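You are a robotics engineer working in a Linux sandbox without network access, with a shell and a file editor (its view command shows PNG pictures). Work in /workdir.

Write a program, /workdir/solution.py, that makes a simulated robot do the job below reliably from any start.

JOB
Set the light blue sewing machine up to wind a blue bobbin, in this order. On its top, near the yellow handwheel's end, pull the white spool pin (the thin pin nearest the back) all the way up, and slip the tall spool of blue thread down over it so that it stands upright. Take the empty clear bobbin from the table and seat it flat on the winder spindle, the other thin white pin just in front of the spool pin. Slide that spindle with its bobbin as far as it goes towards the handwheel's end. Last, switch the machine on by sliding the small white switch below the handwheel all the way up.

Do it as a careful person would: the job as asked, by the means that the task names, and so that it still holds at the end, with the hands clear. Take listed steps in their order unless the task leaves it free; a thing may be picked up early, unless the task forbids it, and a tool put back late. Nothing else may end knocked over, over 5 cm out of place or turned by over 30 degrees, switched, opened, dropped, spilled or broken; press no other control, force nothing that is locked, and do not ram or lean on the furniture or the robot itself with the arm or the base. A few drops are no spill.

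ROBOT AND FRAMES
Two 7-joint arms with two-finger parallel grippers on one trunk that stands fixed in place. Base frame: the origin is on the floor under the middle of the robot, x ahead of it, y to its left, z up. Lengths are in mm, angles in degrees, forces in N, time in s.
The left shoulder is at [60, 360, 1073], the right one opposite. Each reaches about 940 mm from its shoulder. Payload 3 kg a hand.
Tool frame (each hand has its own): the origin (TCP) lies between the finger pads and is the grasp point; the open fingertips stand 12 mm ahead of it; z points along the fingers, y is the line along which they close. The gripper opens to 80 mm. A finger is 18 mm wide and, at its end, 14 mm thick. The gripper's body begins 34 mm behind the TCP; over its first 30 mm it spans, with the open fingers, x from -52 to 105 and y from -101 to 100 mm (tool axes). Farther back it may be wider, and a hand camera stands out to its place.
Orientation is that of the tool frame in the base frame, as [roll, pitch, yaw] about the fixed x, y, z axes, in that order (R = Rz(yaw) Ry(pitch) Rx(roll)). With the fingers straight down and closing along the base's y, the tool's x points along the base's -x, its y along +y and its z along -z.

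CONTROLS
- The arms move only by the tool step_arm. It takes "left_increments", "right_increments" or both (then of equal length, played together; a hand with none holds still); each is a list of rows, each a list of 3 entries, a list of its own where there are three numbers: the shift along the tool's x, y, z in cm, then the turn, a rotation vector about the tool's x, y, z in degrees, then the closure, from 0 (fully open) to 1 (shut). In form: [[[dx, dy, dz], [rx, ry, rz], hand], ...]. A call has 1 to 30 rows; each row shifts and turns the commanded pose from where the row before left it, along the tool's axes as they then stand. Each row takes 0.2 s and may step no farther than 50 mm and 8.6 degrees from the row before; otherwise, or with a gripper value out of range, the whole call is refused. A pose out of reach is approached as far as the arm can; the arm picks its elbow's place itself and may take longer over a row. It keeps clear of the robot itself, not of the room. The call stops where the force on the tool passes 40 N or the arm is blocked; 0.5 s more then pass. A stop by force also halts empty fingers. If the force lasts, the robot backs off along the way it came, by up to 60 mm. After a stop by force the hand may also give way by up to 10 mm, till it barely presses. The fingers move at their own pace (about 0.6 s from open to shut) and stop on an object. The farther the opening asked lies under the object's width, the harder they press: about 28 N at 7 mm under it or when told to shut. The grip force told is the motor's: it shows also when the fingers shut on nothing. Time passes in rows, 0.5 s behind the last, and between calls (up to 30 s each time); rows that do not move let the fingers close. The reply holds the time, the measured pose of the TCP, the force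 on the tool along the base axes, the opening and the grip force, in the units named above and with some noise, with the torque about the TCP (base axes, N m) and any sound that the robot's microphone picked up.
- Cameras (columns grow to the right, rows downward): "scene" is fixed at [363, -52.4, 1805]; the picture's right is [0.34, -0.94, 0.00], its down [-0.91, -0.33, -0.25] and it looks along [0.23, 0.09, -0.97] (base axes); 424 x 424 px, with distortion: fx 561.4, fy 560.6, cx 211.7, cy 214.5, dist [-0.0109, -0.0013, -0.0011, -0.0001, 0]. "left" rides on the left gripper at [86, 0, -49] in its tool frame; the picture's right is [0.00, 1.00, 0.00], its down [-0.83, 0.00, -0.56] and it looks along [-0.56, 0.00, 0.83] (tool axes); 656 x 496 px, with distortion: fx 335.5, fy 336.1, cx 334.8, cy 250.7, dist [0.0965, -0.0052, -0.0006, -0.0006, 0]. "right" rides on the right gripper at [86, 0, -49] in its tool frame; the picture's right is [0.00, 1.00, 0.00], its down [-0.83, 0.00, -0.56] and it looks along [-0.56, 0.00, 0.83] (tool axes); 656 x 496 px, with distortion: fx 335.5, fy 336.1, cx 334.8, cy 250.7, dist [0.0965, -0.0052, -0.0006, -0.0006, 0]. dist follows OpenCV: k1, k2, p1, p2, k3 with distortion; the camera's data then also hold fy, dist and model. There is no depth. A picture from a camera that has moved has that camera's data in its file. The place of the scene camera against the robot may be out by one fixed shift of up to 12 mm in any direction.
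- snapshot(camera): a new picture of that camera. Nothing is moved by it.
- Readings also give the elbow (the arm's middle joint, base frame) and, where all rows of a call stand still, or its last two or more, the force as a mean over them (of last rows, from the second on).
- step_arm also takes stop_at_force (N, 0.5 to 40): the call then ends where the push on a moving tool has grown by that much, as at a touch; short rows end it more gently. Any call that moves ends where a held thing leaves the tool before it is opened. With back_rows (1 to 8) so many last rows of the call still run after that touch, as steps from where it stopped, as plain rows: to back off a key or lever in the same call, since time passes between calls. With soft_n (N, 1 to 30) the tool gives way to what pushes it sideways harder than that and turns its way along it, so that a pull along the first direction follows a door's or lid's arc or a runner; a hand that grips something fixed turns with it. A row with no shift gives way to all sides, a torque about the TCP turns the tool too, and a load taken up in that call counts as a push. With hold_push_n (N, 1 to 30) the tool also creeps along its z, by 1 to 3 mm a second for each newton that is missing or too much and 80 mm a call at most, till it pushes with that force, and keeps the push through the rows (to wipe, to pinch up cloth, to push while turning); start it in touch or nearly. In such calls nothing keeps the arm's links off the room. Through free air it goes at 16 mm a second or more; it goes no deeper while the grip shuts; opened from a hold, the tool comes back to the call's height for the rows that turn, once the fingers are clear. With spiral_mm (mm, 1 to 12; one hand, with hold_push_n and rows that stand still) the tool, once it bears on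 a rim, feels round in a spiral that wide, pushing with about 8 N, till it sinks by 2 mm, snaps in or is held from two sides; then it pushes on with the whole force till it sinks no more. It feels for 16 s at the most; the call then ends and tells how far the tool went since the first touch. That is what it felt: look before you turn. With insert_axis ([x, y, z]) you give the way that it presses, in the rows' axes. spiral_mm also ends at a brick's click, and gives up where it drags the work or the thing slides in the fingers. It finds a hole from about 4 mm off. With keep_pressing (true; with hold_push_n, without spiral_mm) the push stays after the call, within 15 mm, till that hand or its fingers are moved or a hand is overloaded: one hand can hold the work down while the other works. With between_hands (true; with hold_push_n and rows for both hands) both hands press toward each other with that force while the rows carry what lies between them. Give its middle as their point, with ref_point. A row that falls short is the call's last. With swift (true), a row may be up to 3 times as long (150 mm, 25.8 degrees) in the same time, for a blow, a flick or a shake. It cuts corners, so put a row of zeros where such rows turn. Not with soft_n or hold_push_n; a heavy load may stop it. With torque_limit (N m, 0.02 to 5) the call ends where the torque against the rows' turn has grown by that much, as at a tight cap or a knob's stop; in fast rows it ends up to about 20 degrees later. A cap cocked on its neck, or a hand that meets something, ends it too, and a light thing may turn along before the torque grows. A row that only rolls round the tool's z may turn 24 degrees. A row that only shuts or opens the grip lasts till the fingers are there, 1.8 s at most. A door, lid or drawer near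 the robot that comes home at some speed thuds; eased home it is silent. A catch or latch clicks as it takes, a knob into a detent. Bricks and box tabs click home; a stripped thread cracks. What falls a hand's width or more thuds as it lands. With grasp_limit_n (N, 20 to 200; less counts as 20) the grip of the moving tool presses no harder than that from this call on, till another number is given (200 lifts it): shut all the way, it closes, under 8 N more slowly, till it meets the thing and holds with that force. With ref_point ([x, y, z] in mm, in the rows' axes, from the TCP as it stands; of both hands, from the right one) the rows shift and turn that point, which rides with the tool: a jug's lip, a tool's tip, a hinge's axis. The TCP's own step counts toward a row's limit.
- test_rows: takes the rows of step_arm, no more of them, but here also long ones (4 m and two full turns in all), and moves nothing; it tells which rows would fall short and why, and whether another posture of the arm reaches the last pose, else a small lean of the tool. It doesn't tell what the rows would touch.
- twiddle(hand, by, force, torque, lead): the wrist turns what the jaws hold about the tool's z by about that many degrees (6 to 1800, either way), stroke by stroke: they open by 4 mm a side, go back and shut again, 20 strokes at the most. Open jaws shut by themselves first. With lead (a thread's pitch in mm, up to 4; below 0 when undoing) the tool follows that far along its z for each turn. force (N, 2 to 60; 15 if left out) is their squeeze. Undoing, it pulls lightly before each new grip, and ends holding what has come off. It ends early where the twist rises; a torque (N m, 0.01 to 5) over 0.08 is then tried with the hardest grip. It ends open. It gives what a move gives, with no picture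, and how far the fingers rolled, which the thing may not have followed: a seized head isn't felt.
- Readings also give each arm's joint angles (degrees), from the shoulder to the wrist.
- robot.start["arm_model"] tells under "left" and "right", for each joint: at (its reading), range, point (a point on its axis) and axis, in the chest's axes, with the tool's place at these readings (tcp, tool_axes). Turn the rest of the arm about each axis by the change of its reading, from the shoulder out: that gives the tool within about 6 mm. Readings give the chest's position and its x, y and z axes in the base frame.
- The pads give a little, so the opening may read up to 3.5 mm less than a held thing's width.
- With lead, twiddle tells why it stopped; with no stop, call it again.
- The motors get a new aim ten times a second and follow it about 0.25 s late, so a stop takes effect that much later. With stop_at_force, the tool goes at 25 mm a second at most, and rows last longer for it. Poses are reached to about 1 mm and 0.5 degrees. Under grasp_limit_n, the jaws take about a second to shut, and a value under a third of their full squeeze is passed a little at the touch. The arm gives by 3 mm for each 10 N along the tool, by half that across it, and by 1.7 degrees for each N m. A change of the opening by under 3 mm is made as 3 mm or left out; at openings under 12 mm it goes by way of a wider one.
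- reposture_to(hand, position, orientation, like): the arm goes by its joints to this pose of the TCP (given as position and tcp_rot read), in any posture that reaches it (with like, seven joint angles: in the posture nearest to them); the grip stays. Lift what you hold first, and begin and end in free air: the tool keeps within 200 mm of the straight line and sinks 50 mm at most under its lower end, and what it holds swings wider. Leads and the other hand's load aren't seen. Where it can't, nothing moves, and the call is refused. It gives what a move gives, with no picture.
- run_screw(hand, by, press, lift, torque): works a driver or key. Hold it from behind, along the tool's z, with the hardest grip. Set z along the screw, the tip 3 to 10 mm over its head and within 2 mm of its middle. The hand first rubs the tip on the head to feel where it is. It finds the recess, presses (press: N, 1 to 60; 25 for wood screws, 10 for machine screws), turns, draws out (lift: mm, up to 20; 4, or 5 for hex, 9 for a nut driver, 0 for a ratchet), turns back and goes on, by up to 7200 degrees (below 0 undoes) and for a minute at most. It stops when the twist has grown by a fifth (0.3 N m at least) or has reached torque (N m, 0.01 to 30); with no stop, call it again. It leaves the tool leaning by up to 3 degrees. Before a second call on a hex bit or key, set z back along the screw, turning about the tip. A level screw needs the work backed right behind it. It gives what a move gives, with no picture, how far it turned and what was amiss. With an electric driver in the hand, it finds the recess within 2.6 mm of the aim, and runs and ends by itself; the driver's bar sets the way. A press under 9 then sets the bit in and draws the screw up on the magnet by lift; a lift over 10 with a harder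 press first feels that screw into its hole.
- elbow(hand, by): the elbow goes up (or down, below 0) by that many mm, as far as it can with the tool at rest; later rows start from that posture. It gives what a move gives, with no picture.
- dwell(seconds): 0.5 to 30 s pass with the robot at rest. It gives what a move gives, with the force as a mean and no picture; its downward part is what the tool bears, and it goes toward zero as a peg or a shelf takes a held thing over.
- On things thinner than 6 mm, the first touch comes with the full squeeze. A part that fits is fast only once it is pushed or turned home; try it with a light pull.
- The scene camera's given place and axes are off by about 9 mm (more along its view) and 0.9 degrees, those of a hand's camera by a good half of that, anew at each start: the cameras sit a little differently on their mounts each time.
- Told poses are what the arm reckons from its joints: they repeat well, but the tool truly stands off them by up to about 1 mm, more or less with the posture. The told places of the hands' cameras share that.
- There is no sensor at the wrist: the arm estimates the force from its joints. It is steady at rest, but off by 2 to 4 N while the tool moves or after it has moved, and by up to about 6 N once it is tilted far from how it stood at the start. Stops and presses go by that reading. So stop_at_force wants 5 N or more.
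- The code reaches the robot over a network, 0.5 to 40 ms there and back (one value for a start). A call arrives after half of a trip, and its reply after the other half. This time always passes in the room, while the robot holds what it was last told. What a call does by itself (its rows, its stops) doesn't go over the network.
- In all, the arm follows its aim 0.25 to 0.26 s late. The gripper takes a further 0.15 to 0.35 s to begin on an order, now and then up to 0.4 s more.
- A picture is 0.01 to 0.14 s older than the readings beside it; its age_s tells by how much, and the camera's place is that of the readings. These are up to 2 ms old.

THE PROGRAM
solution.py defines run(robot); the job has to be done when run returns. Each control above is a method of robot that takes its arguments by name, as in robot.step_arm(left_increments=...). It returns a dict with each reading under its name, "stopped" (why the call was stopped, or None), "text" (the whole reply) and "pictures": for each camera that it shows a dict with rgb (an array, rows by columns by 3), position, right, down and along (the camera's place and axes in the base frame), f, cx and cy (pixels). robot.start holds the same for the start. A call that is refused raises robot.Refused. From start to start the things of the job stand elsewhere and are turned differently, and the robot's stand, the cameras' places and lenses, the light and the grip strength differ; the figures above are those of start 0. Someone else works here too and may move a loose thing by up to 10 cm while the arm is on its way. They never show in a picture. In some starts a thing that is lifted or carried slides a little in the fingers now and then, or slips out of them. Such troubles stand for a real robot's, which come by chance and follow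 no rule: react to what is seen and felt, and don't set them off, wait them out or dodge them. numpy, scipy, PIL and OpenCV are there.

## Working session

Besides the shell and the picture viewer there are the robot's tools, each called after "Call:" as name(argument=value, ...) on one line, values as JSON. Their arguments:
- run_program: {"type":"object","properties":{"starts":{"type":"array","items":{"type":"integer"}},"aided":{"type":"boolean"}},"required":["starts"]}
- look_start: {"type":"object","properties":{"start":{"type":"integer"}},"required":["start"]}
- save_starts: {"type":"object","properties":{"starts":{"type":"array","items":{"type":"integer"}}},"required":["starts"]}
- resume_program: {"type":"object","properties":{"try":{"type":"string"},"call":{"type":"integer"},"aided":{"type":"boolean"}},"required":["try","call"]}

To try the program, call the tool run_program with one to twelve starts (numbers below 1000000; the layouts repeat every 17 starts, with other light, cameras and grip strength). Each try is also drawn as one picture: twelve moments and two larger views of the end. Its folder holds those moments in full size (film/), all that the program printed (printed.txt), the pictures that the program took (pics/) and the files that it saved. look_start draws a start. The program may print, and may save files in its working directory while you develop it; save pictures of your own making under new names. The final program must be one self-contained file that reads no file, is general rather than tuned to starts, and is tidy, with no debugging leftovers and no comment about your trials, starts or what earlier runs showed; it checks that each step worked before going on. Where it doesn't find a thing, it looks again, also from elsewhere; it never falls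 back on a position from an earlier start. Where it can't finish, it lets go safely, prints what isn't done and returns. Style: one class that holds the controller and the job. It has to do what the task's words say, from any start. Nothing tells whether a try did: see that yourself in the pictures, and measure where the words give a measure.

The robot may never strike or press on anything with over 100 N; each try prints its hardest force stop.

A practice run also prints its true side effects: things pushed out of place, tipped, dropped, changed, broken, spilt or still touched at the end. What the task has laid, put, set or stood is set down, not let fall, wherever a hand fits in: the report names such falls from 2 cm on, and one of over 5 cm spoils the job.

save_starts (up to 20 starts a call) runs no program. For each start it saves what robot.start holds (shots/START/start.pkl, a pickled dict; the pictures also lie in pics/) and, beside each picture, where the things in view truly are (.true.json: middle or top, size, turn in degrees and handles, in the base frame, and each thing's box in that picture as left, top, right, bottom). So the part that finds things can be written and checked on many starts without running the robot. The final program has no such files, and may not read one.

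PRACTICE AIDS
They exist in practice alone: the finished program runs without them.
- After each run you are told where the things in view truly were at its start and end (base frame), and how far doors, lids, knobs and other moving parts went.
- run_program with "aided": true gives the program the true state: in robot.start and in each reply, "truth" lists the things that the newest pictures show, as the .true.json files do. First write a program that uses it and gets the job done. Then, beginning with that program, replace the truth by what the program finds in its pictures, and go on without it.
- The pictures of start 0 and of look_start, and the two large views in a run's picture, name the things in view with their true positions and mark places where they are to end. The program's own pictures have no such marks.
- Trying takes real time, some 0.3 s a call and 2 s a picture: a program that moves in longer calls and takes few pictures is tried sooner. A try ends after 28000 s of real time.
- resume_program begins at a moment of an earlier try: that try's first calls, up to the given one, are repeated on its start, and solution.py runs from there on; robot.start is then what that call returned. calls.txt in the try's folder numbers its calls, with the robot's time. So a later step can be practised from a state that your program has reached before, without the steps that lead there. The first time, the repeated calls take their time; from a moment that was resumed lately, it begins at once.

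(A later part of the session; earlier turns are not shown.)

```bash
cd /workdir; sed -n 298,556p dev/p2_job.py
```

```text
    def measure_machine(self, view, within=6.0):
        """Corrects the machine's place from a view; tells whether it was seen near the old one."""
        guess = np.array([*self.origin, 0, 0, self.yaw])
        tries = [(*best_shift(view, self.top_parts(view, guess, slide), self.on_machine(SPINDLE), within), slide)
                 for slide in (0.0, WINDER_TRAVEL)]
        _, shift, slide = max(tries, key=lambda item: item[0])
        guess[:3] += shift
        values, value = fit(view, lambda v: self.top_parts(view, v, slide), guess,
                            [3, 3, 2, 0.3, 0.3, 1], (8, 5, 3, 2, 1.5))
        if value > 0.45:
            self.origin, self.yaw, self.slide = values[:3], values[5], slide
        return value > 0.45

    def search_view(self, view, around):
        """Seeks the spool pin and the stopper at their distance from each other."""
        pins = candidates(view, lambda spot: placed(pin_parts(self.lift), spot), around, 180, 5)
        stoppers = candidates(view, lambda spot: placed(stopper_parts(), spot - STOPPER), around, 180, 8)
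        best = (0.55, None)
        for pin, stopper in product(pins, stoppers):
            scale = np.linalg.norm(STOPPER) / max(np.linalg.norm(stopper - pin), 1)
            if 0.7 < scale < 1.3:
                yaw = (bearing(stopper - pin) - bearing(STOPPER) + 180) % 360 - 180
                parts = stopper_parts() + spindle_parts() + pin_parts(self.lift)
                values, value = fit(view, lambda v: placed(parts, v[:3], turn(v[3] * UP)),
                                    [*(view.eye + (pin - view.eye) * scale), yaw], [20, 20, 20, 10], (8, 5, 3, 2, 1.5))
                best = max(best, (value, values), key=lambda item: item[0])
        if best[1] is not None:
            self.origin, self.yaw = best[1][:3], best[1][3]
        return best[1] is not None

    def find_machine(self):
        """Looks from above where the scene camera shows light blue, then round about."""
        scene = make_view(self.robot.snapshot(camera="scene")["pictures"]["scene"])
        patch, ahead = blue_patch(scene), SHOULDERS["right"] + [640, 200, -110]
        middle = ahead if patch is None else onto_plane(scene, patch, ahead)
        for offset in ([0, 0], [-90, 0], [0, -120], [0, 120], [80, 0], [-90, -240], [-90, 240]):
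            around = middle + [offset[0] - 80, offset[1] - 20, 0]
            self.move("right", around + [-50, 0, 200], tool_axes(0))
            if self.search_view(self.look("right"), around):
                return
        raise RuntimeError("the sewing machine wasn't found")

    def hover(self, hand, point, heading):
        """Takes the hand to a point over the machine."""
        position, heading = self.on_machine(point), self.yaw + heading
        self.rise(hand, position[2])
        self.move(hand, position, tool_axes(heading, self.least_tilt(hand, position, heading)))

    def view_of_machine(self, hand):
        """A view in which the machine's place was measured."""
        view = self.look(hand)
        if not self.measure_machine(view) and not self.measure_machine(view, 110):
            raise RuntimeError("the machine's top isn't seen where it was")
        return view

    def read_travel(self, view, parts_at, full):
        """How far along its travel a sliding part stands, given its parts at any travel, and the score."""
        def model(values):
            return placed(parts_at(values[0]), self.origin, turn(self.yaw * UP))
        guess = max(np.linspace(0, full, 33), key=lambda travel: score(view, model([travel])))
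        values, value = fit(view, model, [guess], [1])
        return values[0], value

    # ---- the table

    def on_table(self, x, y):
        return self.on_machine([x, y, -MACHINE_HEIGHT])

    def room(self, points, things):
        """How far each point is from the machine and from the things."""
        local = (points - self.origin) @ turn(self.yaw * UP)
        distances = [np.maximum(low - local, local - high).max(-1) for low, high in MACHINE_BOXES]
        for kind, centre, top, _ in things:
            along = (points - centre) @ top
            aside = np.sqrt(abs(((points - centre) ** 2).sum(-1) - along ** 2))
            distances.append(np.maximum(aside - kind.radius, abs(along) - kind.height / 2))
        return np.min(distances, 0)

    def in_sight(self, points, eye, things, margin=0.0):
        rays = points + np.multiply.outer(np.linspace(0, 1, 25) ** 2, eye - points)
        return self.room(rays, things).min(0) > margin

    def hindrance(self, position, axes, opening):
        """0 for a pose of the left hand with ample room round it, infinite for one that it can't take."""
        if not self.reaches("left", position, axes):
            return np.inf
        points = position + hand_points(opening) @ axes.T
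        room = self.room(points, self.others).min()
        low = points[points[:, 2] < self.on_table(0, 0)[2] + 35, :2]
        weights = np.where(np.linalg.norm(low - position[:2], axis=1) > opening / 2 + 20, 5, 0.5)
        crowding = weights @ (self.clutter.query(low)[0] < 10)
        return 10 * max(0, 6 - room) + max(0, 20 - room) + crowding if room > 1 else np.inf

    def cross(self, position, heading, tilt):
        """Takes the left hand up, across and down to a pose; over the machine, if anything is in the way."""
        start, axes = self.pose("left")
        angles = np.linspace((bearing(-axes[:, 0]), np.degrees(np.arcsin(-axes[2, 0]))), (heading, tilt), 9)
        path, high = np.linspace(start, position, 9), self.origin[2] + 110
        path[:, 2] = max(min(start[2], high), position[2])
        room = [self.room(point + hand_points(self.opening["left"]) @ tool_axes(*pair).T, self.others).min()
                for point, pair in zip(path, angles)]
        if min(room) < min(20, room[0], room[-1]) - 1:
            path[:, 2] = max(high, position[2])
        self.rise("left", path[0, 2])
        for k in (4, 8) if np.ptp(angles[:, 0]) > 120 else (8,):
            self.head_for("left", path[k], tool_axes(*angles[k]))
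        if np.linalg.norm(self.pose("left")[0] - position) > 3:
            self.move("left", position, tool_axes(heading, tilt))

    def scan(self, middle, heading, wanted=None):
        """Looks at the table round middle, notes what is there, and returns the sightings of the wanted kind."""
        self.opening["left"] = FULL_GAP
        for height in (190, 310):
            position = middle + height * (UP - level(heading) / 4)
            if self.hindrance(position, tool_axes(heading), FULL_GAP) == 0:
                self.cross(position, heading, 0)
                return self.read_table(self.look("left"), middle, wanted)
        return []

    def read_table(self, view, middle, wanted):
        things, found = [], []
        for kind in (SPOOL, BOBBIN, WOUND_BOBBIN):
            seen = seek(view, kind, middle, UP, 8)
            if kind is wanted and kind.name in self.last_held:
                for heading in range(0, 180, 15):
                    seen += seek(view, kind, middle, level(heading), 2)
            for sighting in sorted(seen, key=lambda item: -item.score):
                if sighting.score > 0.4 and self.in_sight(sighting.centre, view.eye, things):
                    if kind is wanted and shows_side(view, sighting) and kind.is_wanted(view, sighting):
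                        found.append(sighting)
                    if sighting.score > kind.clear_score:
                        things.append(sighting)
        self.others += things
        self.note_clutter(view, middle, things)
        return found

    def note_clutter(self, view, middle, things):
        """Marks the spots round middle where the view shows anything but bare table and the known things."""
        def in_view(spots):
            return (abs(spots - middle).max(1) < 241) & uncovered(view, project(view, spots), view.covers, 16)

        spots = square(middle, 240, 6)
        spots = spots[in_view(spots)]
        spots = spots[has_edges(view, project(view, spots))]
        spots = spots[self.in_sight(spots, view.eye, things, 7)]
        old = np.c_[self.clutter.data, np.full(self.clutter.n, middle[2])]
        self.clutter = cKDTree(np.vstack([old[~in_view(old)], spots])[:, :2])

    def sightings(self, kind):
        """Searches ever more of the table; yields clear sightings of the kind at once, doubtful ones last."""
        if not self.clutter.n:
            self.scan(self.on_table(-150, 230), 0)
        usual = self.on_table(20, 290)
        last = np.append(self.last_held.get(kind.name, usual)[:2], usual[2])
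        spots = [self.on_table(x, y) for x, y in product((-300, -140, 20, 180), (40, 220, 400, 580))]
        spots = sorted(spots + [last], key=lambda spot: np.linalg.norm(spot - last))
        self.others = []
        for heading in (0, -150):
            doubtful = []
            for middle in [usual] + spots:
                for rank, sighting in enumerate(self.scan(middle, heading, kind)):
                    if rank < 2 and sighting.score > kind.clear_score:
                        yield sighting
                    else:
                        doubtful.append(sighting)
            yield from sorted(doubtful, key=lambda item: -item.score)[:5]

    # ---- picking up and putting down

    def is_hidden(self, sighting, position, axes):
        """Whether anything stands between a thing and the camera of the left hand in this pose."""
        points = sighting.centre + np.outer([-0.4, 0.4], sighting.kind.height * sighting.top)
        return not self.in_sight(points, position + axes @ CAMERA, self.others, 3).all()

    def look_closely(self, sighting):
        """A lying thing as it is seen from near by, or None; a spool's top is the end with the label."""
        def cost(pose, end):
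            height, heading, tilt = pose
            position, axes = sighting.centre + height * UP, tool_axes(heading, tilt)
            return (self.hindrance(position, axes, FULL_GAP) + 100 * self.is_hidden(sighting, position, axes)
                    + 30 * level(heading) @ end + (height + tilt) / 10)

        kind, poses = sighting.kind, list(product((90, 130), range(-170, 71, 15), (0, 15, 30)))
        for end in (sighting.top, -sighting.top) * np.sign(sighting.top @ (SHOULDERS["left"] - sighting.centre)):
            height, heading, tilt = pose = min(poses, key=lambda pose: cost(pose, end))
            if cost(pose, end) < np.inf:
                self.cross(sighting.centre + height * UP, heading, tilt)
                view = self.look("left")
                near = locate(view, sighting)
                if near.score > SURE_SCORE and kind.is_wanted(view, near):
                    return near._replace(top=label_end(view, near)) if kind is SPOOL else near
        return None

    def choose_grip(self, sighting, good_grips, bonus):
        """The grip with most room round the hand, with a bonus for the good ones; None if there is none."""
        straight = bearing(sighting.centre - SHOULDERS["left"])

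        def cost(grip):
            position, axes = grip_pose(sighting, grip)
            return (self.hindrance(position, axes, grip.width + GRIP_PLAY) + bonus * (grip not in good_grips)
                    + 15 * self.is_hidden(sighting, position + 35 * UP, axes)
                    + 3 * grip.back + abs(grip.tilt) / 3 + abs(grip.heading - straight) / 20)

        grip = min(good_grips + any_grips(sighting), key=cost)
        return grip if cost(grip) < np.inf else None

    def grasp(self, sighting, grip):
        """Comes down on a thing, watching that it is there, and lifts it; tells whether it was there."""
        kind = sighting.kind
        self.opening["left"] = grip.width + GRIP_PLAY
        self.cross(grip_pose(sighting, grip)[0] + 80 * UP, grip.heading, grip.tilt)
        for least_score, height in ((SURE_SCORE, 35), (0.35, 8)):
            if not is_lying(sighting):
                view = self.look("left")
                sighting = locate(view, sighting)
                if sighting.score < least_score or (height > 10 and not kind.is_wanted(view, sighting)):
                    return False
            position, axes = grip_pose(sighting, grip)
            if self.feel("left", position + height * UP, 8, 4, axes):
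                break
        else:
            if kind is SPOOL and not is_lying(sighting):
                self.feel("left", position, 8, 2, axes)
            else:
                self.feel("left", position - 5 * UP, 6, 1.5, axes)
                self.shift("left", 0.8 * UP)
        if self.pose("left")[0][2] > position[2] + 5:
            raise RuntimeError(f"the hand met something on its way to the {kind.name}")
        self.open_to("left", 0.0)
        if not -4 < self.gap("left") - grip.width < 2:
            raise RuntimeError(f"the fingers didn't close on the {kind.name}")
        position, axes = self.pose("left")
        self.load = SimpleNamespace(kind=kind, grip=grip, centre=(sighting.centre - position) @ axes * [1, 0, 1],
                                    top=sighting.top @ axes)
        self.shift("left", 30 * UP)
        return True

    def put_down(self, tilt):
        """Sets the held thing down where the table has most room, with the hand at this tilt."""
        load, kind = self.load, self.load.kind
        opening, upright = load.grip.width + GRIP_PLAY, tool_axes(0, tilt)[2] @ load.top
        depth = (kind.height / 2 * abs(upright) + kind.radius * np.sqrt(abs(1 - upright ** 2))
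                 - tool_axes(0, tilt)[2] @ load.centre)

        def cost(place):
            spot, heading = place
            axes = tool_axes(heading, tilt)
            total = (self.hindrance(spot + depth * UP, axes, opening) + np.linalg.norm(spot - start) / 30
                     + max(0, 50 - self.room(spot, self.others)) + 2 * max(0, 35 - self.clutter.query(spot[:2])[0]))
            rest = Sighting(kind, spot + kind.radius * UP, axes @ load.top)
            if is_lying(rest) and total < np.inf:
                total += min(self.hindrance(*grip_pose(rest, grip), 2 * kind.radius + GRIP_PLAY)
                             for grip in righting_grips(rest))
            return total

        start = self.pose("left")[0]
        spot, heading = min(product(square(self.on_table(-10, 320), 100, 20), range(-160, 61, 20)), key=cost)
        self.shift("left", 50 * UP, 25)
        self.cross(spot + (depth + 75) * UP, heading, tilt)
```

```bash
cd /workdir; cat dev/p3_debug.py; ls dev; cut -c1-190 runs/016_start14/debug.txt | sed -n 1,140p
```

```text
# ================= debug wrappers (not in the final program)
import pickle, sys, time, traceback
np.set_printoptions(precision=2, suppress=True, linewidth=220)
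_job = None
_log = open('debug.txt', 'w', buffering=1)
_print = print
def print(*a, **k):
    if str(a[0]).startswith(('Setback', 'Not done')) or k: _print(_job.robot.n, *a, **k)
    _print(*a, file=_log)
def _short(a):
    if isinstance(a, Sighting): return '%s(%.0f,%.0f,%.0f%s %.2f)' % (a.kind.name[0], *a.centre, ' L%.0f' % bearing(a.top) if is_lying(a) else '', a.score)
    if isinstance(a, Grip): return 'Grip(h%.0f t%.0f b%.0f w%.0f)' % a
    if isinstance(a, SimpleNamespace): return getattr(a, 'name', 'view%s' % getattr(a, 'n', ''))
    if isinstance(a, np.ndarray) and a.shape == (3, 3): return 'h%.0f/t%.1f' % (bearing(-a[:, 0]), np.degrees(np.arccos(-a[2, 2])))
    if isinstance(a, list) and a and isinstance(a[0], Grip): return '[grips]'
    if isinstance(a, list): return '[' + ' '.join(map(_short, a)) + ']'
    if isinstance(a, tuple): return '(' + ' '.join(map(_short, a)) + ')'
    if isinstance(a, (float, np.floating)): return '%.2f' % a
    if callable(a): return ''
    return str(a)
def _wrap(name, arm=False):
    f = getattr(BobbinWinding, name)
    def g(self, *a, **k):
        t = time.process_time()
        try: r = f(self, *a, **k)
        except RuntimeError as e:
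            print('  !', name, ' '.join(map(_short, a)), e); raise
        extra = ''
        if arm:
            h = a[0]; s = self.state
            extra = '| at %s F %s gap %s %s' % (s[h + '_position'], s[h + '_contact_force'], s[h + '_finger_gap'], (s['stopped'] or '')[:17])
        if name == 'read_table': extra = 'others %s clutter %d' % (_short(self.others), self.clutter.n)
        if name == 'check_pin': extra = 'on %s lift %.1f' % (self.spool_on, self.lift)
        if name == 'check_spindle': extra = 'on %s' % self.bobbin_on
        if name == 'measure_load': extra = 'centre %s top %s' % (self.load.centre, self.load.top)
        t = time.process_time() - t
        print('%3d %6.1f' % (self.robot.n, self.state['clock']), name, ' '.join(map(_short, a)), '->', _short(r), extra, 'cpu %.1f' % t if t > 1 else '')
        return r
    setattr(BobbinWinding, name, g)
for _n in ('feel', 'open_to'): _wrap(_n, True)
_lower = BobbinWinding.lower
def lower(self, foot, *a):
    r = _lower(self, foot, *a)
    post = self.on_machine(SPINDLE if self.load.kind is BOBBIN else np.zeros(3))
    print('      foot', self.load.kind.name, (self.load_place() - post) @ turn(self.load.kind.heading * UP))
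    return r
BobbinWinding.lower = lower
for _n in dir(BobbinWinding):
    if _n.split('_')[0] in ('read', 'choose', 'search', 'find', 'check', 'grasp', 'put', 'cross') and _n != 'check_load' or _n in ('measure_load', 'look_closely'): _wrap(_n)
_fit = fit
def fit(view, model, guess, spread, *a):
    values, value = _fit(view, model, guess, spread, *a)
    names = []; fr = sys._getframe(1)
    while fr: names.append(fr.f_code.co_name); fr = fr.f_back
    if not {'note_camera_error', 'seek', 'search_view'} & set(names):
        print('      fit', names[0], 'pic', view.n, values, '%.2f' % value)
        L = outlines(view, model(values))
        if L: view.marks.append(np.vstack([l.pixels for l in L]))
    return values, value
_make = make_view
_views = []
def make_view(picture):
    v = _make(picture); v.n = _job.robot.n; v.marks = []
    for old in _views[:-4]: old.fields = {}; old.rgb = None
    _views.append(v); v.state = {k: x for k, x in _job.state.items() if k not in ('pictures', 'text', 'arm_model')}
    v.origin = _job.origin; v.yaw = _job.yaw
    return v
class _Counted:
    def __init__(s, r): s.r = r; s.n = 0; s.start = r.start; s.Refused = r.Refused
    def __getattr__(s, name):
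        def call(**k):
            s.n += 1; rep = getattr(s.r, name)(**k)
            if rep.get('heard') or (rep.get('stopped') and 'as much as was asked' not in rep['stopped']): print('%3d' % s.n, name, 'EVENT', rep.get('heard'), rep.get('stopped'))
            return rep
        return call
def run(robot):
    global _job
    _job = BobbinWinding(_Counted(robot))
    try:
        globals().get('_main', BobbinWinding.run)(_job)
    except Exception:
        traceback.print_exc(file=sys.stdout); traceback.print_exc(file=_log)
    print('camera errors', {h: (np.median(e, 0), np.std(e, 0)) for h, e in _job.camera_errors.items() if e})
    for v in _views: v.fields = {}; v.rgb = None
    pickle.dump([vars(v) for v in _views], open('views.pkl', 'wb'))
a.png
b.png
base.py
e1.py
e2.py
e3.py
e4.py
eyes.pkl
eyes2.pkl
geo.py
geo2.py
geo3.py
m0.png
m1.png
mk.sh
mont.py
mont2.py
off.py
off2.py
p1_old.py
p1_vision.py
p2_job.py
p2_new_head.py
p2_old.py
p3_debug.py
show.py
sum.sh
t1.py
t2.py
t3.py
t4.py
t5.py
t6.py
t7.py
t8.py
t9.py
t_cal.py
t_col.py
t_dim.py
t_held.py
t_mach.py
t_things.py
vis.py
x1.py
x2.py
x3.py
zoom.py
 22   23.6 search_view view22 [ 608.8  -190.62  963.  ] -> True  
 22   23.6 find_machine  -> None  
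      fit measure_machine pic 25 [ 649.66 -166.58  984.89   -0.09    0.08   -0.2 ] 0.71
      fit read_travel pic 25 [0.01] 0.79
 25   27.6 read_travel view25  32.00 -> (0.01 0.79)  
 25   27.6 read_lift  -> None  
      fit measure_machine pic 31 [ 649.96 -166.82  984.79   -0.06    0.28   -0.07] 0.71
 32   34.5 feel right [ 649.96 -166.82  999.31] 8 3 h-15/t0.0 -> False | at [650.5, -166.8, 999.6] F [1.2, -0.6, 0.8] gap 19.9  
 33   35.6 open_to right 0.00 -> None | at [650.6, -166.8, 999.6] F [1.4, -0.8, 0.7] gap 4.3  
 34   38.2 feel right [ 650.6  -166.8  1028.59] 12 3 -> False | at [650.5, -166.6, 1028.1] F [-0.2, 0.4, -1.2] gap 4.3  
 35   41.5 feel right [ 650.6  -166.8  1034.59] 6 0.50 -> True | at [650.5, -166.6, 1031.8] F [-0.9, 0.5, -1.9] gap 4.3 stopped in row 13 
 36   42.6 open_to right 20.00 -> None | at [650.5, -166.6, 1032.0] F [-0.1, 0.7, -1.3] gap 20.2  
      fit measure_machine pic 41 [ 649.83 -166.68  984.65   -0.18    0.14   -0.07] 0.73
      fit read_travel pic 41 [32.14] 0.81
 41   46.7 read_travel view41  32.00 -> (32.14 0.81)  
 41   46.7 read_lift  -> None  
 45   54.2 cross [452.62  63.51 938.65] 0 0 -> None  
 47   55.2 read_table view47 [500.12  63.51 748.65] None -> [] others [b(632,101,771 0.87) b(695,77,771 0.70) b(573,141,771 0.48) w(758,33,754 0.63)] clutter 608 cpu 2.1
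 48   59.2 cross [622.7  123.3  938.65] 0 0 -> None  
 50   60.2 read_table view50 [670.2  123.3  748.65] blue spool -> [b(634,101,771 0.83)] others [b(634,101,771 0.83) b(699,76,771 0.81) b(574,141,771 0.56) e(760,131,754 0.58) w(762,32,754 0.
 50   60.2 choose_grip b(634,101,771 0.83) [grips] 40 -> Grip(h-20 t10 b0 w26)  
 52   65.6 cross [633.89 100.93 856.67] -20 10 -> None  
      fit locate pic 54 [634.68 101.13 770.72   0.  ] 0.78
 55   69.7 feel left [634.68 101.13 811.72] 8 4 h-20/t10.0 -> False | at [635.1, 102.3, 812.3] F [-1.1, -1.4, -0.2] gap 38.4  
      fit locate pic 57 [635.09 100.7  770.7   -0.  ] 0.76
 58   72.8 feel left [635.09 100.7  784.7 ] 8 4 h-20/t10.0 -> False | at [635.7, 100.2, 784.9] F [-0.3, 0.5, 1.5] gap 38.4  
 59   74.3 feel left [635.09 100.7  776.7 ] 8 2 h-20/t10.0 -> False | at [634.8, 100.8, 776.3] F [0.7, 1.0, 2.1] gap 38.4  
 60   75.5 open_to left 0.00 -> None | at [634.8, 100.8, 776.3] F [0.6, 1.1, 2.2] gap 23.8  
 61   76.6 grasp b(634,101,771 0.83) Grip(h-20 t10 b0 w26) -> True  
      fit measure_load pic 63 [633.02 102.19 773.41] 0.72
 63   77.6 measure_load view63 -> None centre [ 6.76  0.59 31.8 ] top [-0.17 -0.   -0.98] 
 65   83.3 cross [ 650.44 -167.77 1118.44] -35.07 10 -> None  
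      fit measure_load pic 67 [ 649.72 -166.45 1084.03] 0.81
 67   84.3 measure_load view67 -> None centre [ 7.52  0.61 33.57] top [-0.17 -0.   -0.98] 
      fit measure_machine pic 67 [ 649.93 -165.6   984.77    0.02    0.18    0.34] 0.75
 68 step_arm EVENT None stopped in row 7 (left hand): the held thing left the tool; the commanded pose is now the measured one
  ! feel left [ 650.92 -166.94 1090.44] 8 4 h-35/t10.0 the blue spool slipped out
Setback: the blue spool slipped out
 69   87.4 open_to left 8.00 -> None | at [651.0, -167.1, 1096.2] F [-0.1, 0.8, 1.7] gap 7.9  
      fit locate pic 73 [ 647.37 -163.89 1006.78    0.  ] 0.22
      fit measure_machine pic 73 [ 649.75 -166.16  984.99    0.09    0.3     0.2 ] 0.58
      fit read_travel pic 73 [0.04] 0.76
 73   96.3 read_travel view73  32.00 -> (0.04 0.76)  
 73   96.3 check_pin  -> None on False lift 0.0 
      fit measure_machine pic 77 [ 649.9  -166.63  984.61   -0.05    0.11   -0.15] 0.67
      fit read_travel pic 77 [8.86] 0.68
 77  104.0 read_travel view77  32.00 -> (8.86 0.68)  
 77  104.0 read_lift  -> None  
Setback: the right arm can't reach its aim
      fit locate pic 84 [ 648.57 -166.64 1006.71   -0.  ] 0.63
      fit measure_machine pic 84 [ 649.65 -165.94  985.17   -0.04    0.13    0.31] 0.72
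 84  116.5 check_pin  -> None on True lift 0.0 
 85  118.4 cross [ 649.65 -165.94 1093.17] -34.69 8 -> None  
      fit locate pic 87 [ 648.62 -166.27 1007.18   -0.  ] 0.74
 88  122.4 feel left [ 648.62 -166.27 1048.18] 8 4 h-35/t8.0 -> False | at [648.2, -165.0, 1047.9] F [-0.2, -0.1, 1.8] gap 37.7  
      fit locate pic 90 [ 648.99 -166.45 1006.77    0.  ] 0.72
 91  125.5 feel left [ 648.99 -166.45 1020.77] 8 4 h-35/t8.0 -> False | at [649.5, -166.8, 1021.0] F [-1.0, 0.2, 0.2] gap 37.7  
 92  127.1 feel left [ 648.99 -166.45 1012.77] 8 2 h-35/t8.0 -> False | at [649.0, -166.4, 1012.2] F [-0.4, 1.0, -0.4] gap 37.7  
 93  128.0 open_to left 0.00 -> None | at [649.0, -166.5, 1012.2] F [-0.4, 1.1, -0.4] gap 23.8  
 94  129.3 grasp b(650,-166,1007 0.00) Grip(h-35 t8 b0 w26) -> True  
Setback: the spool pushed the pin down
 98  138.3 cross [637.93  54.   851.66] -160 8 -> None  
 99  141.7 feel left [637.93  54.   782.66] 8 5 -> False | at [637.8, 54.7, 782.1] F [0.5, 0.3, 2.5] gap 23.8  
100  143.7 feel left [637.93  54.   770.66] 6 1.50 -> True | at [638.7, 54.5, 776.4] F [-0.7, -1.1, 2.1] gap 23.8 stopped in row 8  
101  144.8 open_to left 33.80 -> None | at [637.6, 54.3, 776.4] F [-0.6, -1.3, 1.5] gap 33.6  
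102  146.8 put_down 8 -> None  
      fit locate pic 107 [ 654.46 -170.09 1007.16   -0.  ] 0.14
      fit measure_machine pic 107 [ 649.92 -165.62  985.99    0.08    0.24    0.28] 0.71
      fit read_travel pic 107 [27.36] 0.84
107  160.7 read_travel view107  32.00 -> (27.36 0.84)  
107  160.7 check_pin  -> None on False lift 27.4 
      fit measure_machine pic 111 [ 649.77 -166.77  984.67   -0.2     0.05   -0.19] 0.73
      fit read_travel pic 111 [27.31] 0.82
111  169.4 read_travel view111  32.00 -> (27.31 0.82)  
111  169.4 read_lift  -> None  
      fit measure_machine pic 117 [ 649.85 -166.71  984.68   -0.16    0.16   -0.14] 0.74
118  176.8 feel right [ 649.85 -166.71 1026.5 ] 8 3 h-15/t0.0 -> False | at [649.6, -166.2, 1026.9] F [1.2, 0.1, -0.1] gap 20.2  
119  177.9 open_to right 0.00 -> None | at [649.6, -166.4, 1026.8] F [-0.2, -0.5, 0.7] gap 4.3  
120  178.7 feel right [ 649.6  -166.4  1028.49] 12 3 -> False | at [649.5, -166.4, 1027.7] F [0.6, 0.4, -0.6] gap 4.3  
121  181.9 feel right [ 649.6  -166.4  1034.49] 6 0.50 -> True | at [649.4, -166.4, 1031.6] F [-0.8, -0.3, -1.4] gap 4.3 stopped in row 13 
122  183.1 open_to right 20.00 -> None | at [649.4, -166.4, 1031.7] F [0.0, -0.4, -0.6] gap 20.2  
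      fit measure_machine pic 127 [ 649.78 -166.64  984.76   -0.16    0.13   -0.06] 0.73
      fit read_travel pic 127 [32.06] 0.81
127  187.1 read_travel view127  32.00 -> (32.06 0.81)  
127  187.1 read_lift  -> None  
131  194.8 cross [622.58 123.34 938.76] 0 0 -> None  
133  195.8 read_table view133 [670.08 123.34 748.76] blue spool -> [b(638,54,771 0.82)] others [b(638,54,771 0.82) b(699,76,771 0.79) b(574,141,771 0.60) e(761,131,755 0.58) w(763,31,755 0.6
133  195.8 choose_grip b(638,54,771 0.82) [grips] 40 -> Grip(h-25 t10 b0 w26)  
135  210.4 cross [637.56  54.05 856.82] -25 10 -> None  
      fit locate pic 137 [638.87  54.37 771.31  -0.  ] 0.77
138  214.4 feel left [638.87  54.37 812.31] 8 4 h-25/t10.0 -> False | at [637.9, 54.1, 811.9] F [-0.1, 0.2, 0.3] gap 38.4  
      fit locate pic 140 [638.98  54.1  771.47  -0.  ] 0.81
141  217.5 feel left [638.98  54.1  785.47] 8 4 h-25/t10.0 -> False | at [638.9, 54.1, 785.7] F [-0.9, 0.0, 0.2] gap 38.4  
142  219.0 feel left [638.98  54.1  777.47] 8 2 h-25/t10.0 -> False | at [639.3, 54.6, 777.9] F [-0.3, 0.4, 1.4] gap 38.4  
143  220.0 open_to left 0.00 -> None | at [639.4, 54.6, 777.9] F [-0.3, 0.4, 1.5] gap 23.8  
144  221.1 grasp b(638,54,771 0.82) Grip(h-25 t10 b0 w26) -> True  
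      fit measure_load pic 146 [638.21  55.31 802.18] 0.65
146  222.2 measure_load view146 -> None centre [2.29 0.26 5.2 ] top [-0.18  0.   -0.98] 
148  227.3 cross [ 650.71 -167.63 1091.58] -35.06 10 -> None  
      fit measure_load pic 150 [ 650.13 -166.9  1086.43] 0.67
150  228.4 measure_load view150 -> None centre [1.78 0.51 5.24] top [-0.18  0.   -0.98] 
      fit measure_machine pic 150 [ 649.97 -165.49  986.41    0.18    0.2     0.39] 0.74
151  230.8 feel left [ 650.35 -166.4  1063.18] 8 4 h-35/t10.2 -> False | at [650.8, -165.3, 1062.9] F [-0.6, 0.2, -0.5] gap 23.8  
      foot blue spool [-0.26  1.06 49.02]
      fit measure_load pic 153 [ 650.26 -164.25 1057.51] 0.63
153  231.8 measure_load view153 -> None centre [2.01 0.56 5.32] top [-0.18  0.   -0.98] 
      fit measure_machine pic 153 [ 650.28 -165.6   986.3     0.1     0.38    0.31] 0.63
154  233.3 feel left [ 650.81 -166.67 1059.89] 6 1.50 h-35/t10.2 -> False | at [651.3, -166.6, 1060.8] F [-0.5, 1.0, -0.2] gap 23.8  
      foot blue spool [ 0.17  0.38 46.92]
155  235.0 feel left [ 650.81 -166.67 1051.89] 6 1.50 h-35/t10.2 -> False | at [650.7, -166.7, 1051.7] F [-0.9, 1.0, 1.9] gap 23.8  
      foot blue spool [-0.02 -0.18 37.8 ]
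156  237.2 feel left [ 650.81 -166.67 1039.89] 6 1.50 h-35/t10.2 -> False | at [650.2, -166.8, 1039.7] F [-0.9, 0.8, 1.4] gap 23.8  
      foot blue spool [-0.37 -0.55 25.8 ]
157  239.3 feel left [ 650.81 -166.67 1027.89] 6 1.50 h-35/t10.2 -> False | at [650.3, -166.7, 1027.5] F [-0.5, -0.3, 1.7] gap 23.8  
      foot blue spool [-0.25 -0.17 13.61]
158  241.4 feel left [ 650.81 -166.67 1016.89] 6 1.50 h-35/t10.2 -> False | at [650.8, -166.2, 1017.1] F [0.6, 0.0, 0.4] gap 23.8  
      foot blue spool [-0.47  0.43  3.22]
159  242.8 feel left [ 650.81 -166.67 1011.89] 6 1.50 h-35/t10.2 -> False | at [651.3, -166.6, 1013.8] F [0.4, -0.8, 2.5] gap 23.8  
      foot blue spool [ 0.47  0.26 -0.1 ]
160  243.9 open_to left 33.80 -> None | at [651.3, -166.5, 1011.6] F [0.1, -0.9, 0.4] gap 33.6  
      fit locate pic 165 [ 650.08 -165.54 1008.31   -0.  ] 0.67
      fit measure_machine pic 165 [ 649.66 -165.66  986.55   -0.03    0.1     0.45] 0.70
165  249.0 check_pin  -> None on True lift 32.0 
167  253.0 cross [619.88 124.49 940.55] 0 0 -> None  
169  254.0 read_table view169 [667.38 124.49 750.55] empty bobbin -> [e(759,131,756 0.56) e(760,336,756 0.40)] others [b(698,76,772 0.79) b(574,141,772 0.55) e(759,131,756 0.56) w(766,92,756
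169  254.0 choose_grip e(759,131,756 0.56) [grips] 40 -> Grip(h-90 t0 b0 w20)  
171  261.3 cross [759.16 130.96 843.53] -90 0 -> None  
      fit locate pic 173 [763.18 131.88 756.22  -0.  ] 0.82
174  265.3 feel left [763.18 131.88 798.42] 8 4 h-90/t0.0 -> False | at [762.5, 131.0, 798.0] F [-0.3, -0.5, 1.3] gap 32.2  
      fit locate pic 176 [763.57 131.01 755.94  -0.  ] 0.86
177  268.3 feel left [763.57 131.01 771.14] 8 4 h-90/t0.0 -> False | at [764.1, 131.5, 770.9] F [-0.8, -1.2, 0.7] gap 32.2  
178  270.8 feel left [763.57 131.01 758.14] 6 1.50 h-90/t0.0 -> True | at [763.4, 131.3, 762.5] F [-0.5, -0.6, 1.3] gap 32.2 stopped in row 9  
180  272.9 open_to left 0.00 -> None | at [763.6, 131.5, 763.6] F [0.6, -0.6, 1.0] gap 19.2  
181  274.0 grasp e(759,131,756 0.56) Grip(h-90 t0 b0 w20) -> True  
      fit measure_load pic 183 [763.71 129.94 785.17] 0.80
183  275.0 measure_load view183 -> None centre [-1.27  0.83  7.92] top [ 0. -0. -1.] 
185  280.8 cross [ 628.02 -143.17 1056.18] -19.55 0 -> None  
      fit measure_load pic 187 [ 630.33 -143.71 1048.01] 0.77
187  281.8 measure_load view187 -> None centre [-1.1   0.49  7.6 ] top [ 0. -0. -1.] 
      fit measure_machine pic 187 [ 650.06 -165.43  986.54   -0.09    0.11    0.49] 0.72
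```

```bash
cd /workdir; cat dev/show.py; python3 dev/show.py runs/016_start14 3 420 1 63 67 73 77 84 87
```

```text
# show.py run cols size k  n[,cx,cy] ...   (marks drawn unless n starts with 'r')
import sys,pickle,cv2,numpy as np,glob
run=sys.argv[1]; cols=int(sys.argv[2]); S=int(sys.argv[3]); k=float(sys.argv[4]); ims=[]
def one(run,a):
    V={v['n']:v for v in pickle.load(open(run+'/views.pkl','rb'))}
    raw=a[0]=='r'; p=a.lstrip('r').split(','); n=int(p[0]); v=V[n]
    f=sorted(glob.glob(f'{run}/pics/*.png'),key=lambda f:int(f.split('/')[-1].split('_')[0]))[-len(V):][list(V).index(n)]; im=cv2.imread(f)
    P=np.vstack(v['marks']) if v['marks'] else np.array([[328.,248]])
    c=np.array(p[1:3],float) if len(p)>1 else (P.min(0)+P.max(0))/2
    im=cv2.warpAffine(im,np.array([[k,0,S/2-k*c[0]],[0,k,S/2-k*c[1]]]),(S,S),flags=cv2.INTER_CUBIC)
    if not raw:
        for x,y in np.round((P-c)*k+S/2).astype(int): cv2.circle(im,(int(x),int(y)),0,(0,0,255),-1)
    cv2.putText(im,run.split('/')[-1]+' '+str(n)+' '+f.split('/')[-1],(3,12),0,0.4,(0,0,255),1); return im
for a in sys.argv[5:]:
    if a.startswith('runs/'): run=a
    else: ims.append(one(run,a))
while len(ims)%cols: ims.append(np.zeros_like(ims[0]))
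cv2.imwrite('dev/a.png',np.vstack([np.hstack(ims[i:i+cols]) for i in range(0,len(ims),cols)]))
```

View /workdir/dev/a.png

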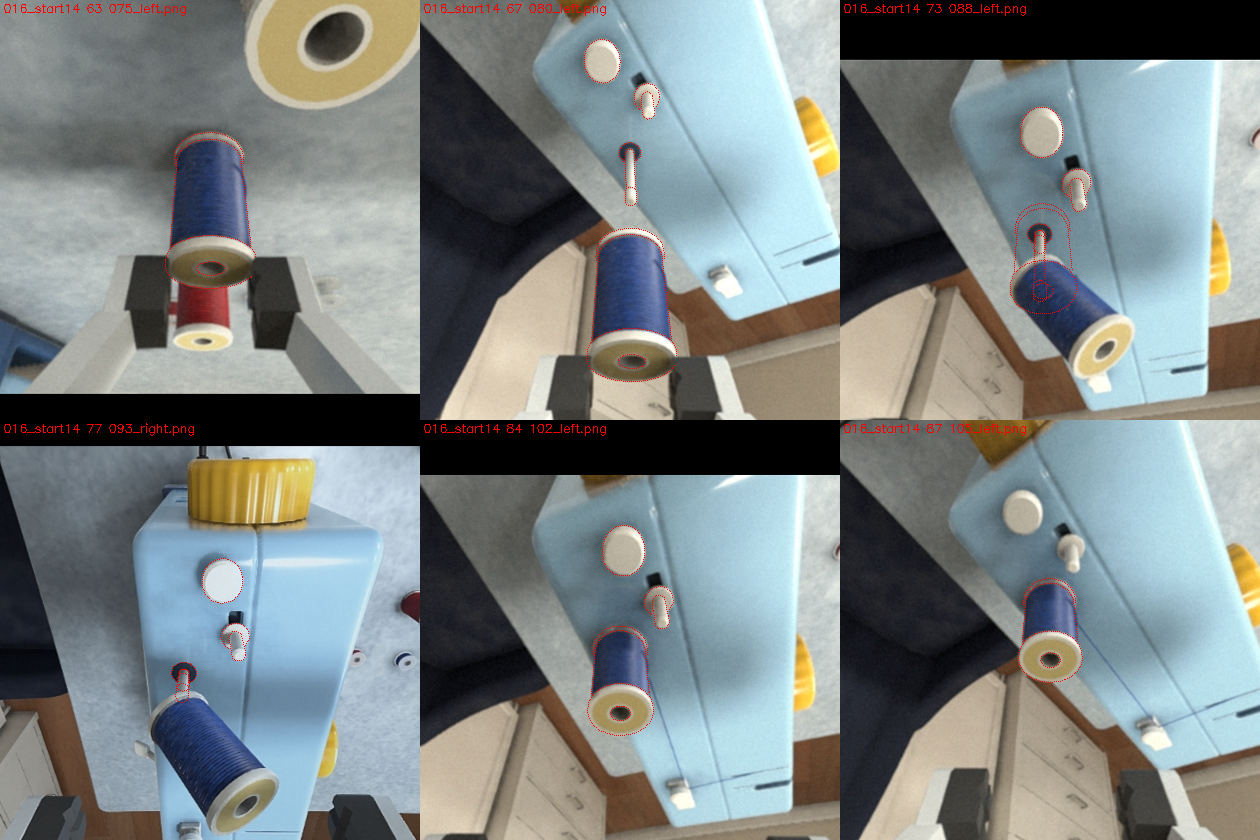

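```bash
cd /workdir; cut -c1-170 runs/016_start19/debug.txt | sed -n 22,110p
```

```text
 50   62.3 cross [634.38  50.03 857.96] -5 20 -> None  
      fit locate pic 52 [635.09  49.95 771.83   0.  ] 0.75
 53   66.2 feel left [635.09  49.95 812.83] 8 4 h-5/t20.0 -> False | at [635.7, 49.6, 813.6] F [0.3, -2.8, 0.6] gap 37.8  
      fit locate pic 55 [635.41  49.93 771.89  -0.  ] 0.77
 56   69.2 feel left [635.41  49.93 785.89] 8 4 h-5/t20.0 -> False | at [636.0, 49.4, 786.1] F [-0.1, -0.9, -0.3] gap 37.8  
 57   70.7 feel left [635.41  49.93 777.89] 8 2 h-5/t20.0 -> False | at [635.3, 50.2, 778.1] F [-1.0, -0.5, -1.0] gap 37.8  
 58   71.8 open_to left 0.00 -> None | at [635.0, 50.7, 778.0] F [0.3, -1.0, 1.0] gap 25.4  
 59   72.9 grasp b(634,50,772 0.82) Grip(h-5 t20 b0 w26) -> True  
      fit measure_load pic 61 [636.06  49.93 799.94] 0.57
 61   74.0 measure_load view61 -> None centre [1.07 0.23 7.66] top [-0.35 -0.01 -0.94] 
 63   79.2 cross [ 649.11 -216.27 1094.87] -34.90 20 -> None  
      fit measure_load pic 65 [ 647.03 -214.68 1088.95] 0.67
 65   80.2 measure_load view65 -> None centre [ 4.35 -0.26  4.63] top [-0.35 -0.01 -0.94] 
      fit measure_machine pic 65 [ 649.56 -217.33  985.67    0.03    0.16    0.15] 0.57
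 66   82.8 feel left [ 651.77 -218.5  1062.81] 8 4 h-35/t20.3 -> False | at [651.5, -219.3, 1062.2] F [-0.5, -2.0, 0.0] gap 25.4  
      foot blue spool [ 0.14 -0.72 48.69]
      fit measure_load pic 68 [ 652.76 -220.66 1054.26] 0.62
 68   83.8 measure_load view68 -> None centre [ 1.05 -0.45  8.28] top [-0.35 -0.01 -0.94] 
      fit measure_machine pic 68 [ 649.53 -217.45  985.74    0.06    0.16    0.14] 0.50
 69   84.9 feel left [ 648.26 -215.95 1065.17] 8 4 h-35/t20.3 -> False | at [649.0, -215.7, 1065.1] F [-1.8, -3.7, -1.4] gap 25.4  
      foot blue spool [ 0.56  0.57 49.24]
      fit measure_load pic 71 [ 650.09 -217.06 1056.89] 0.61
 71   85.9 measure_load view71 -> None centre [ 1.25 -0.56  8.08] top [-0.35 -0.01 -0.94] 
      fit measure_machine pic 71 [ 649.49 -217.38  985.62    0.08    0.16    0.12] 0.48
 72   87.3 feel left [ 648.5  -215.94 1061.63] 6 1.50 h-35/t20.3 -> False | at [648.3, -215.6, 1061.4] F [-1.1, -2.1, -0.1] gap 25.4  
      foot blue spool [-0.3   0.12 45.77]
 73   89.0 feel left [ 648.5  -215.94 1053.63] 6 1.50 h-35/t20.3 -> False | at [648.5, -216.0, 1054.3] F [0.6, -0.4, 1.8] gap 25.4  
      foot blue spool [ 0.09 -0.09 38.67]
 74   91.3 feel left [ 648.5  -215.94 1041.63] 6 1.50 h-35/t20.3 -> False | at [648.5, -215.8, 1041.3] F [0.1, -1.7, 1.0] gap 25.4  
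      foot blue spool [-0.23  0.22 25.66]
 75   93.4 feel left [ 648.5  -215.94 1029.63] 6 1.50 h-35/t20.3 -> False | at [648.0, -215.9, 1029.8] F [-0.7, -1.6, 1.6] gap 25.4  
      foot blue spool [-0.33 -0.31 14.17]
 76   95.3 feel left [ 648.5  -215.94 1018.63] 6 1.50 h-35/t20.3 -> True | at [648.1, -215.9, 1026.7] F [0.8, -2.3, 0.6] gap 25.4 stopped in row 7  
      foot blue spool [-0.24 -0.24 11.07]
      fit measure_load pic 78 [ 648.21 -216.22 1019.52] 0.54
 78   96.3 measure_load view78 -> None centre [ 2.31 -0.06  6.8 ] top [-0.35 -0.01 -0.94] 
Setback: the blue spool doesn't go down onto its seat
 81  102.2 cross [638.81   2.6  853.92] -20 20 -> None  
 82  105.5 feel left [638.81   2.6  784.92] 8 5 -> False | at [639.1, 2.3, 783.9] F [-0.8, -1.4, -0.8] gap 25.4  
 83  107.6 feel left [638.81   2.6  772.92] 6 1.50 -> True | at [639.7, 2.4, 778.3] F [1.3, -1.9, -0.5] gap 25.4 stopped in row 8  
 84  108.7 open_to left 35.40 -> None | at [639.7, 2.4, 778.3] F [1.5, -2.0, -0.7] gap 35.4  
 85  110.6 put_down 20 -> None  
      fit locate pic 90 [ 647.63 -219.55 1007.53   -0.  ] 0.10
      fit measure_machine pic 90 [ 649.81 -217.16  985.61   -0.01    0.15    0.21] 0.53
      fit read_travel pic 90 [-0.06] 0.78
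 90  121.7 read_travel view90  32.00 -> (-0.06 0.78)  
 90  121.7 check_pin  -> None on False lift -0.1 
      fit measure_machine pic 94 [ 650.59 -216.99  985.95   -0.08   -0.06   -0.  ] 0.72
      fit read_travel pic 94 [-0.13] 0.80
 94  130.0 read_travel view94  32.00 -> (-0.13 0.80)  
 94  130.0 read_lift  -> None  
      fit measure_machine pic 100 [ 650.03 -216.33  986.38   -0.04    0.15    0.03] 0.72
101  137.4 feel right [ 650.03 -216.33 1000.75] 8 3 h-15/t0.0 -> False | at [650.4, -216.6, 1000.8] F [0.1, 0.6, 1.0] gap 20.2  
102  138.5 open_to right 0.00 -> None | at [650.3, -216.8, 1001.0] F [-0.2, 0.5, 1.2] gap 4.3  
103  141.0 feel right [ 650.3  -216.8  1030.13] 12 3 -> False | at [650.3, -216.9, 1030.0] F [-0.5, -0.3, 1.0] gap 4.3  
104  144.1 feel right [ 650.3  -216.8  1036.13] 6 0.50 -> True | at [650.6, -216.8, 1033.2] F [-1.0, -0.8, -0.5] gap 4.3 stopped in row 13 
105  145.2 open_to right 20.00 -> None | at [650.7, -216.8, 1033.3] F [-0.1, -0.7, 0.3] gap 20.4  
      fit measure_machine pic 110 [ 650.27 -216.94  985.89   -0.14   -0.09   -0.02] 0.74
      fit read_travel pic 110 [31.71] 0.83
110  149.1 read_travel view110  32.00 -> (31.71 0.83)  
110  149.1 read_lift  -> None  
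114  156.8 cross [622.88  73.05 939.89] 0 0 -> None  
116  157.8 read_table view116 [670.38  73.05 749.89] blue spool -> [b(639,3,772 0.83)] others [b(639,3,772 0.83) b(699,25,772 0.80) b(575,90,772 0.56) e(745,117,756 0.53)
116  157.8 choose_grip b(639,3,772 0.83) [grips] 40 -> Grip(h-25 t20 b0 w26)  
118  172.4 cross [638.85   2.76 857.82] -25 20 -> None  
      fit locate pic 120 [639.03   2.27 771.68  -0.  ] 0.73
121  176.4 feel left [639.03   2.27 812.68] 8 4 h-25/t20.0 -> False | at [638.9, 2.0, 812.1] F [1.0, -2.8, -1.1] gap 38.4  
      fit locate pic 123 [639.23   2.35 771.72   0.  ] 0.79
124  179.4 feel left [639.23   2.35 785.72] 8 4 h-25/t20.0 -> False | at [639.5, 2.2, 785.3] F [0.6, -3.6, 0.4] gap 38.4  
125  180.7 feel left [639.23   2.35 777.72] 8 2 h-25/t20.0 -> False | at [640.2, 2.5, 777.7] F [0.6, -2.9, -1.0] gap 38.4  
126  181.8 open_to left 0.00 -> None | at [640.2, 2.5, 777.7] F [0.6, -2.7, -1.1] gap 25.0  
127  183.1 grasp b(639,3,772 0.83) Grip(h-25 t20 b0 w26) -> True  
      fit measure_load pic 129 [638.52   2.84 801.67] 0.52
129  184.1 measure_load view129 -> None centre [ 2.88 -0.27  5.8 ] top [-0.34 -0.   -0.94] 
131  189.2 cross [ 651.04 -217.11 1093.62] -35.02 20 -> None  
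      fit measure_load pic 133 [ 649.16 -214.09 1088.08] 0.67
133  190.2 measure_load view133 -> None centre [4.85 0.09 3.77] top [-0.34 -0.   -0.94] 
      fit measure_machine pic 133 [ 649.81 -217.23  985.67    0.07    0.12    0.14] 0.56
134  192.6 feel left [ 652.46 -219.15 1062.18] 8 4 h-35/t20.0 -> False | at [652.5, -218.8, 1063.0] F [0.4, -0.8, -1.8] gap 25.0  
      foot blue spool [-0.22  0.44 50.13]
      fit measure_load pic 136 [ 652.64 -219.16 1055.55] 0.53
136  193.6 measure_load view136 -> None centre [ 2.23 -0.27  6.91] top [-0.34 -0.   -0.94] 
      fit measure_machine pic 136 [ 649.73 -217.33  985.56    0.08    0.19    0.11] 0.48
137  194.6 feel left [ 649.69 -216.92 1064.11] 8 4 h-35/t20.0 -> False | at [649.3, -216.6, 1064.1] F [-0.9, -2.1, -0.2] gap 25.0  
      foot blue spool [-0.4   0.04 49.29]
      fit measure_load pic 139 [ 648.14 -216.57 1057.39] 0.54
139  195.6 measure_load view139 -> None centre [ 2.95 -0.21  5.85] top [-0.34 -0.   -0.94] 
      fit measure_machine pic 139 [ 649.62 -217.08  985.81    0.09    0.13    0.13] 0.50
140  196.9 feel left [ 650.4  -217.32 1060.31] 6 1.50 h-35/t20.0 -> False | at [650.1, -217.8, 1060.2] F [-0.1, -1.4, -1.0] gap 25.0  
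```

```bash
cd /workdir; python3 dev/show.py runs/016_start19 3 440 1.5 61 65 68 71 78 139; tail -3 runs/016_start19/debug.txt; cut -c1-170 runs/016_start19/debug.txt | sed -n 110,128p
```

```text
235  328.4 read_switch  -> 10.08  
The machine is set up to wind the bobbin.
camera errors {'left': (array([-2.35,  4.44, -2.86, -0.06, -0.09,  0.39]), array([0.23, 0.11, 0.16, 0.08, 0.05, 0.15])), 'right': (array([-3.1 ,  1.41,  6.4 ,  0.34, -0.12, -0.46]), array([0.14, 0.42, 0.2 , 0.06, 0.02, 0.12]))}
140  196.9 feel left [ 650.4  -217.32 1060.31] 6 1.50 h-35/t20.0 -> False | at [650.1, -217.8, 1060.2] F [-0.1, -1.4, -1.0] gap 25.0  
      foot blue spool [ 0.13 -0.56 45.88]
141  198.7 feel left [ 650.4  -217.32 1052.31] 6 1.50 h-35/t20.0 -> False | at [650.3, -217.3, 1052.6] F [0.6, -2.2, -1.2] gap 25.0  
      foot blue spool [-0.24 -0.08 38.29]
142  201.0 feel left [ 650.4  -217.32 1040.31] 6 1.50 h-35/t20.0 -> False | at [650.2, -217.1, 1039.4] F [0.0, -2.9, 0.0] gap 25.0  
      foot blue spool [-0.39  0.02 25.09]
143  203.1 feel left [ 650.4  -217.32 1028.31] 6 1.50 h-35/t20.0 -> False | at [649.8, -217.8, 1027.9] F [0.2, -1.9, 0.3] gap 25.0  
      foot blue spool [-0.21 -0.55 13.59]
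144  205.2 feel left [ 650.4  -217.32 1017.31] 6 1.50 h-35/t20.0 -> False | at [649.9, -217.4, 1016.1] F [1.3, -2.7, -1.1] gap 25.0  
      foot blue spool [-0.16 -0.35  1.78]
145  206.5 feel left [ 650.4  -217.32 1012.31] 6 1.50 h-35/t20.0 -> False | at [649.4, -217.4, 1013.9] F [0.2, -1.3, 2.8] gap 25.0  
      foot blue spool [-0.77 -0.68 -0.41]
146  207.6 open_to left 35.00 -> None | at [649.5, -217.5, 1011.7] F [0.1, -0.9, 0.3] gap 35.0  
      fit locate pic 151 [ 649.02 -217.34 1007.67   -0.  ] 0.72
      fit measure_machine pic 151 [ 650.32 -217.22  985.66   -0.07   -0.05    0.3 ] 0.67
151  212.5 check_pin  -> None on True lift 32.0 
153  216.4 cross [621.3   72.89 939.66] 0 0 -> None  
155  217.4 read_table view155 [668.8   72.89 749.66] empty bobbin -> [e(746,117,755 0.57)] others [b(699,25,772 0.82) b(575,90,772 0.58) e(746,117,755 0.57) w(764,-20,755
155  217.4 choose_grip e(746,117,755 0.57) [grips] 40 -> Grip(h-60 t10 b0 w20)  
```

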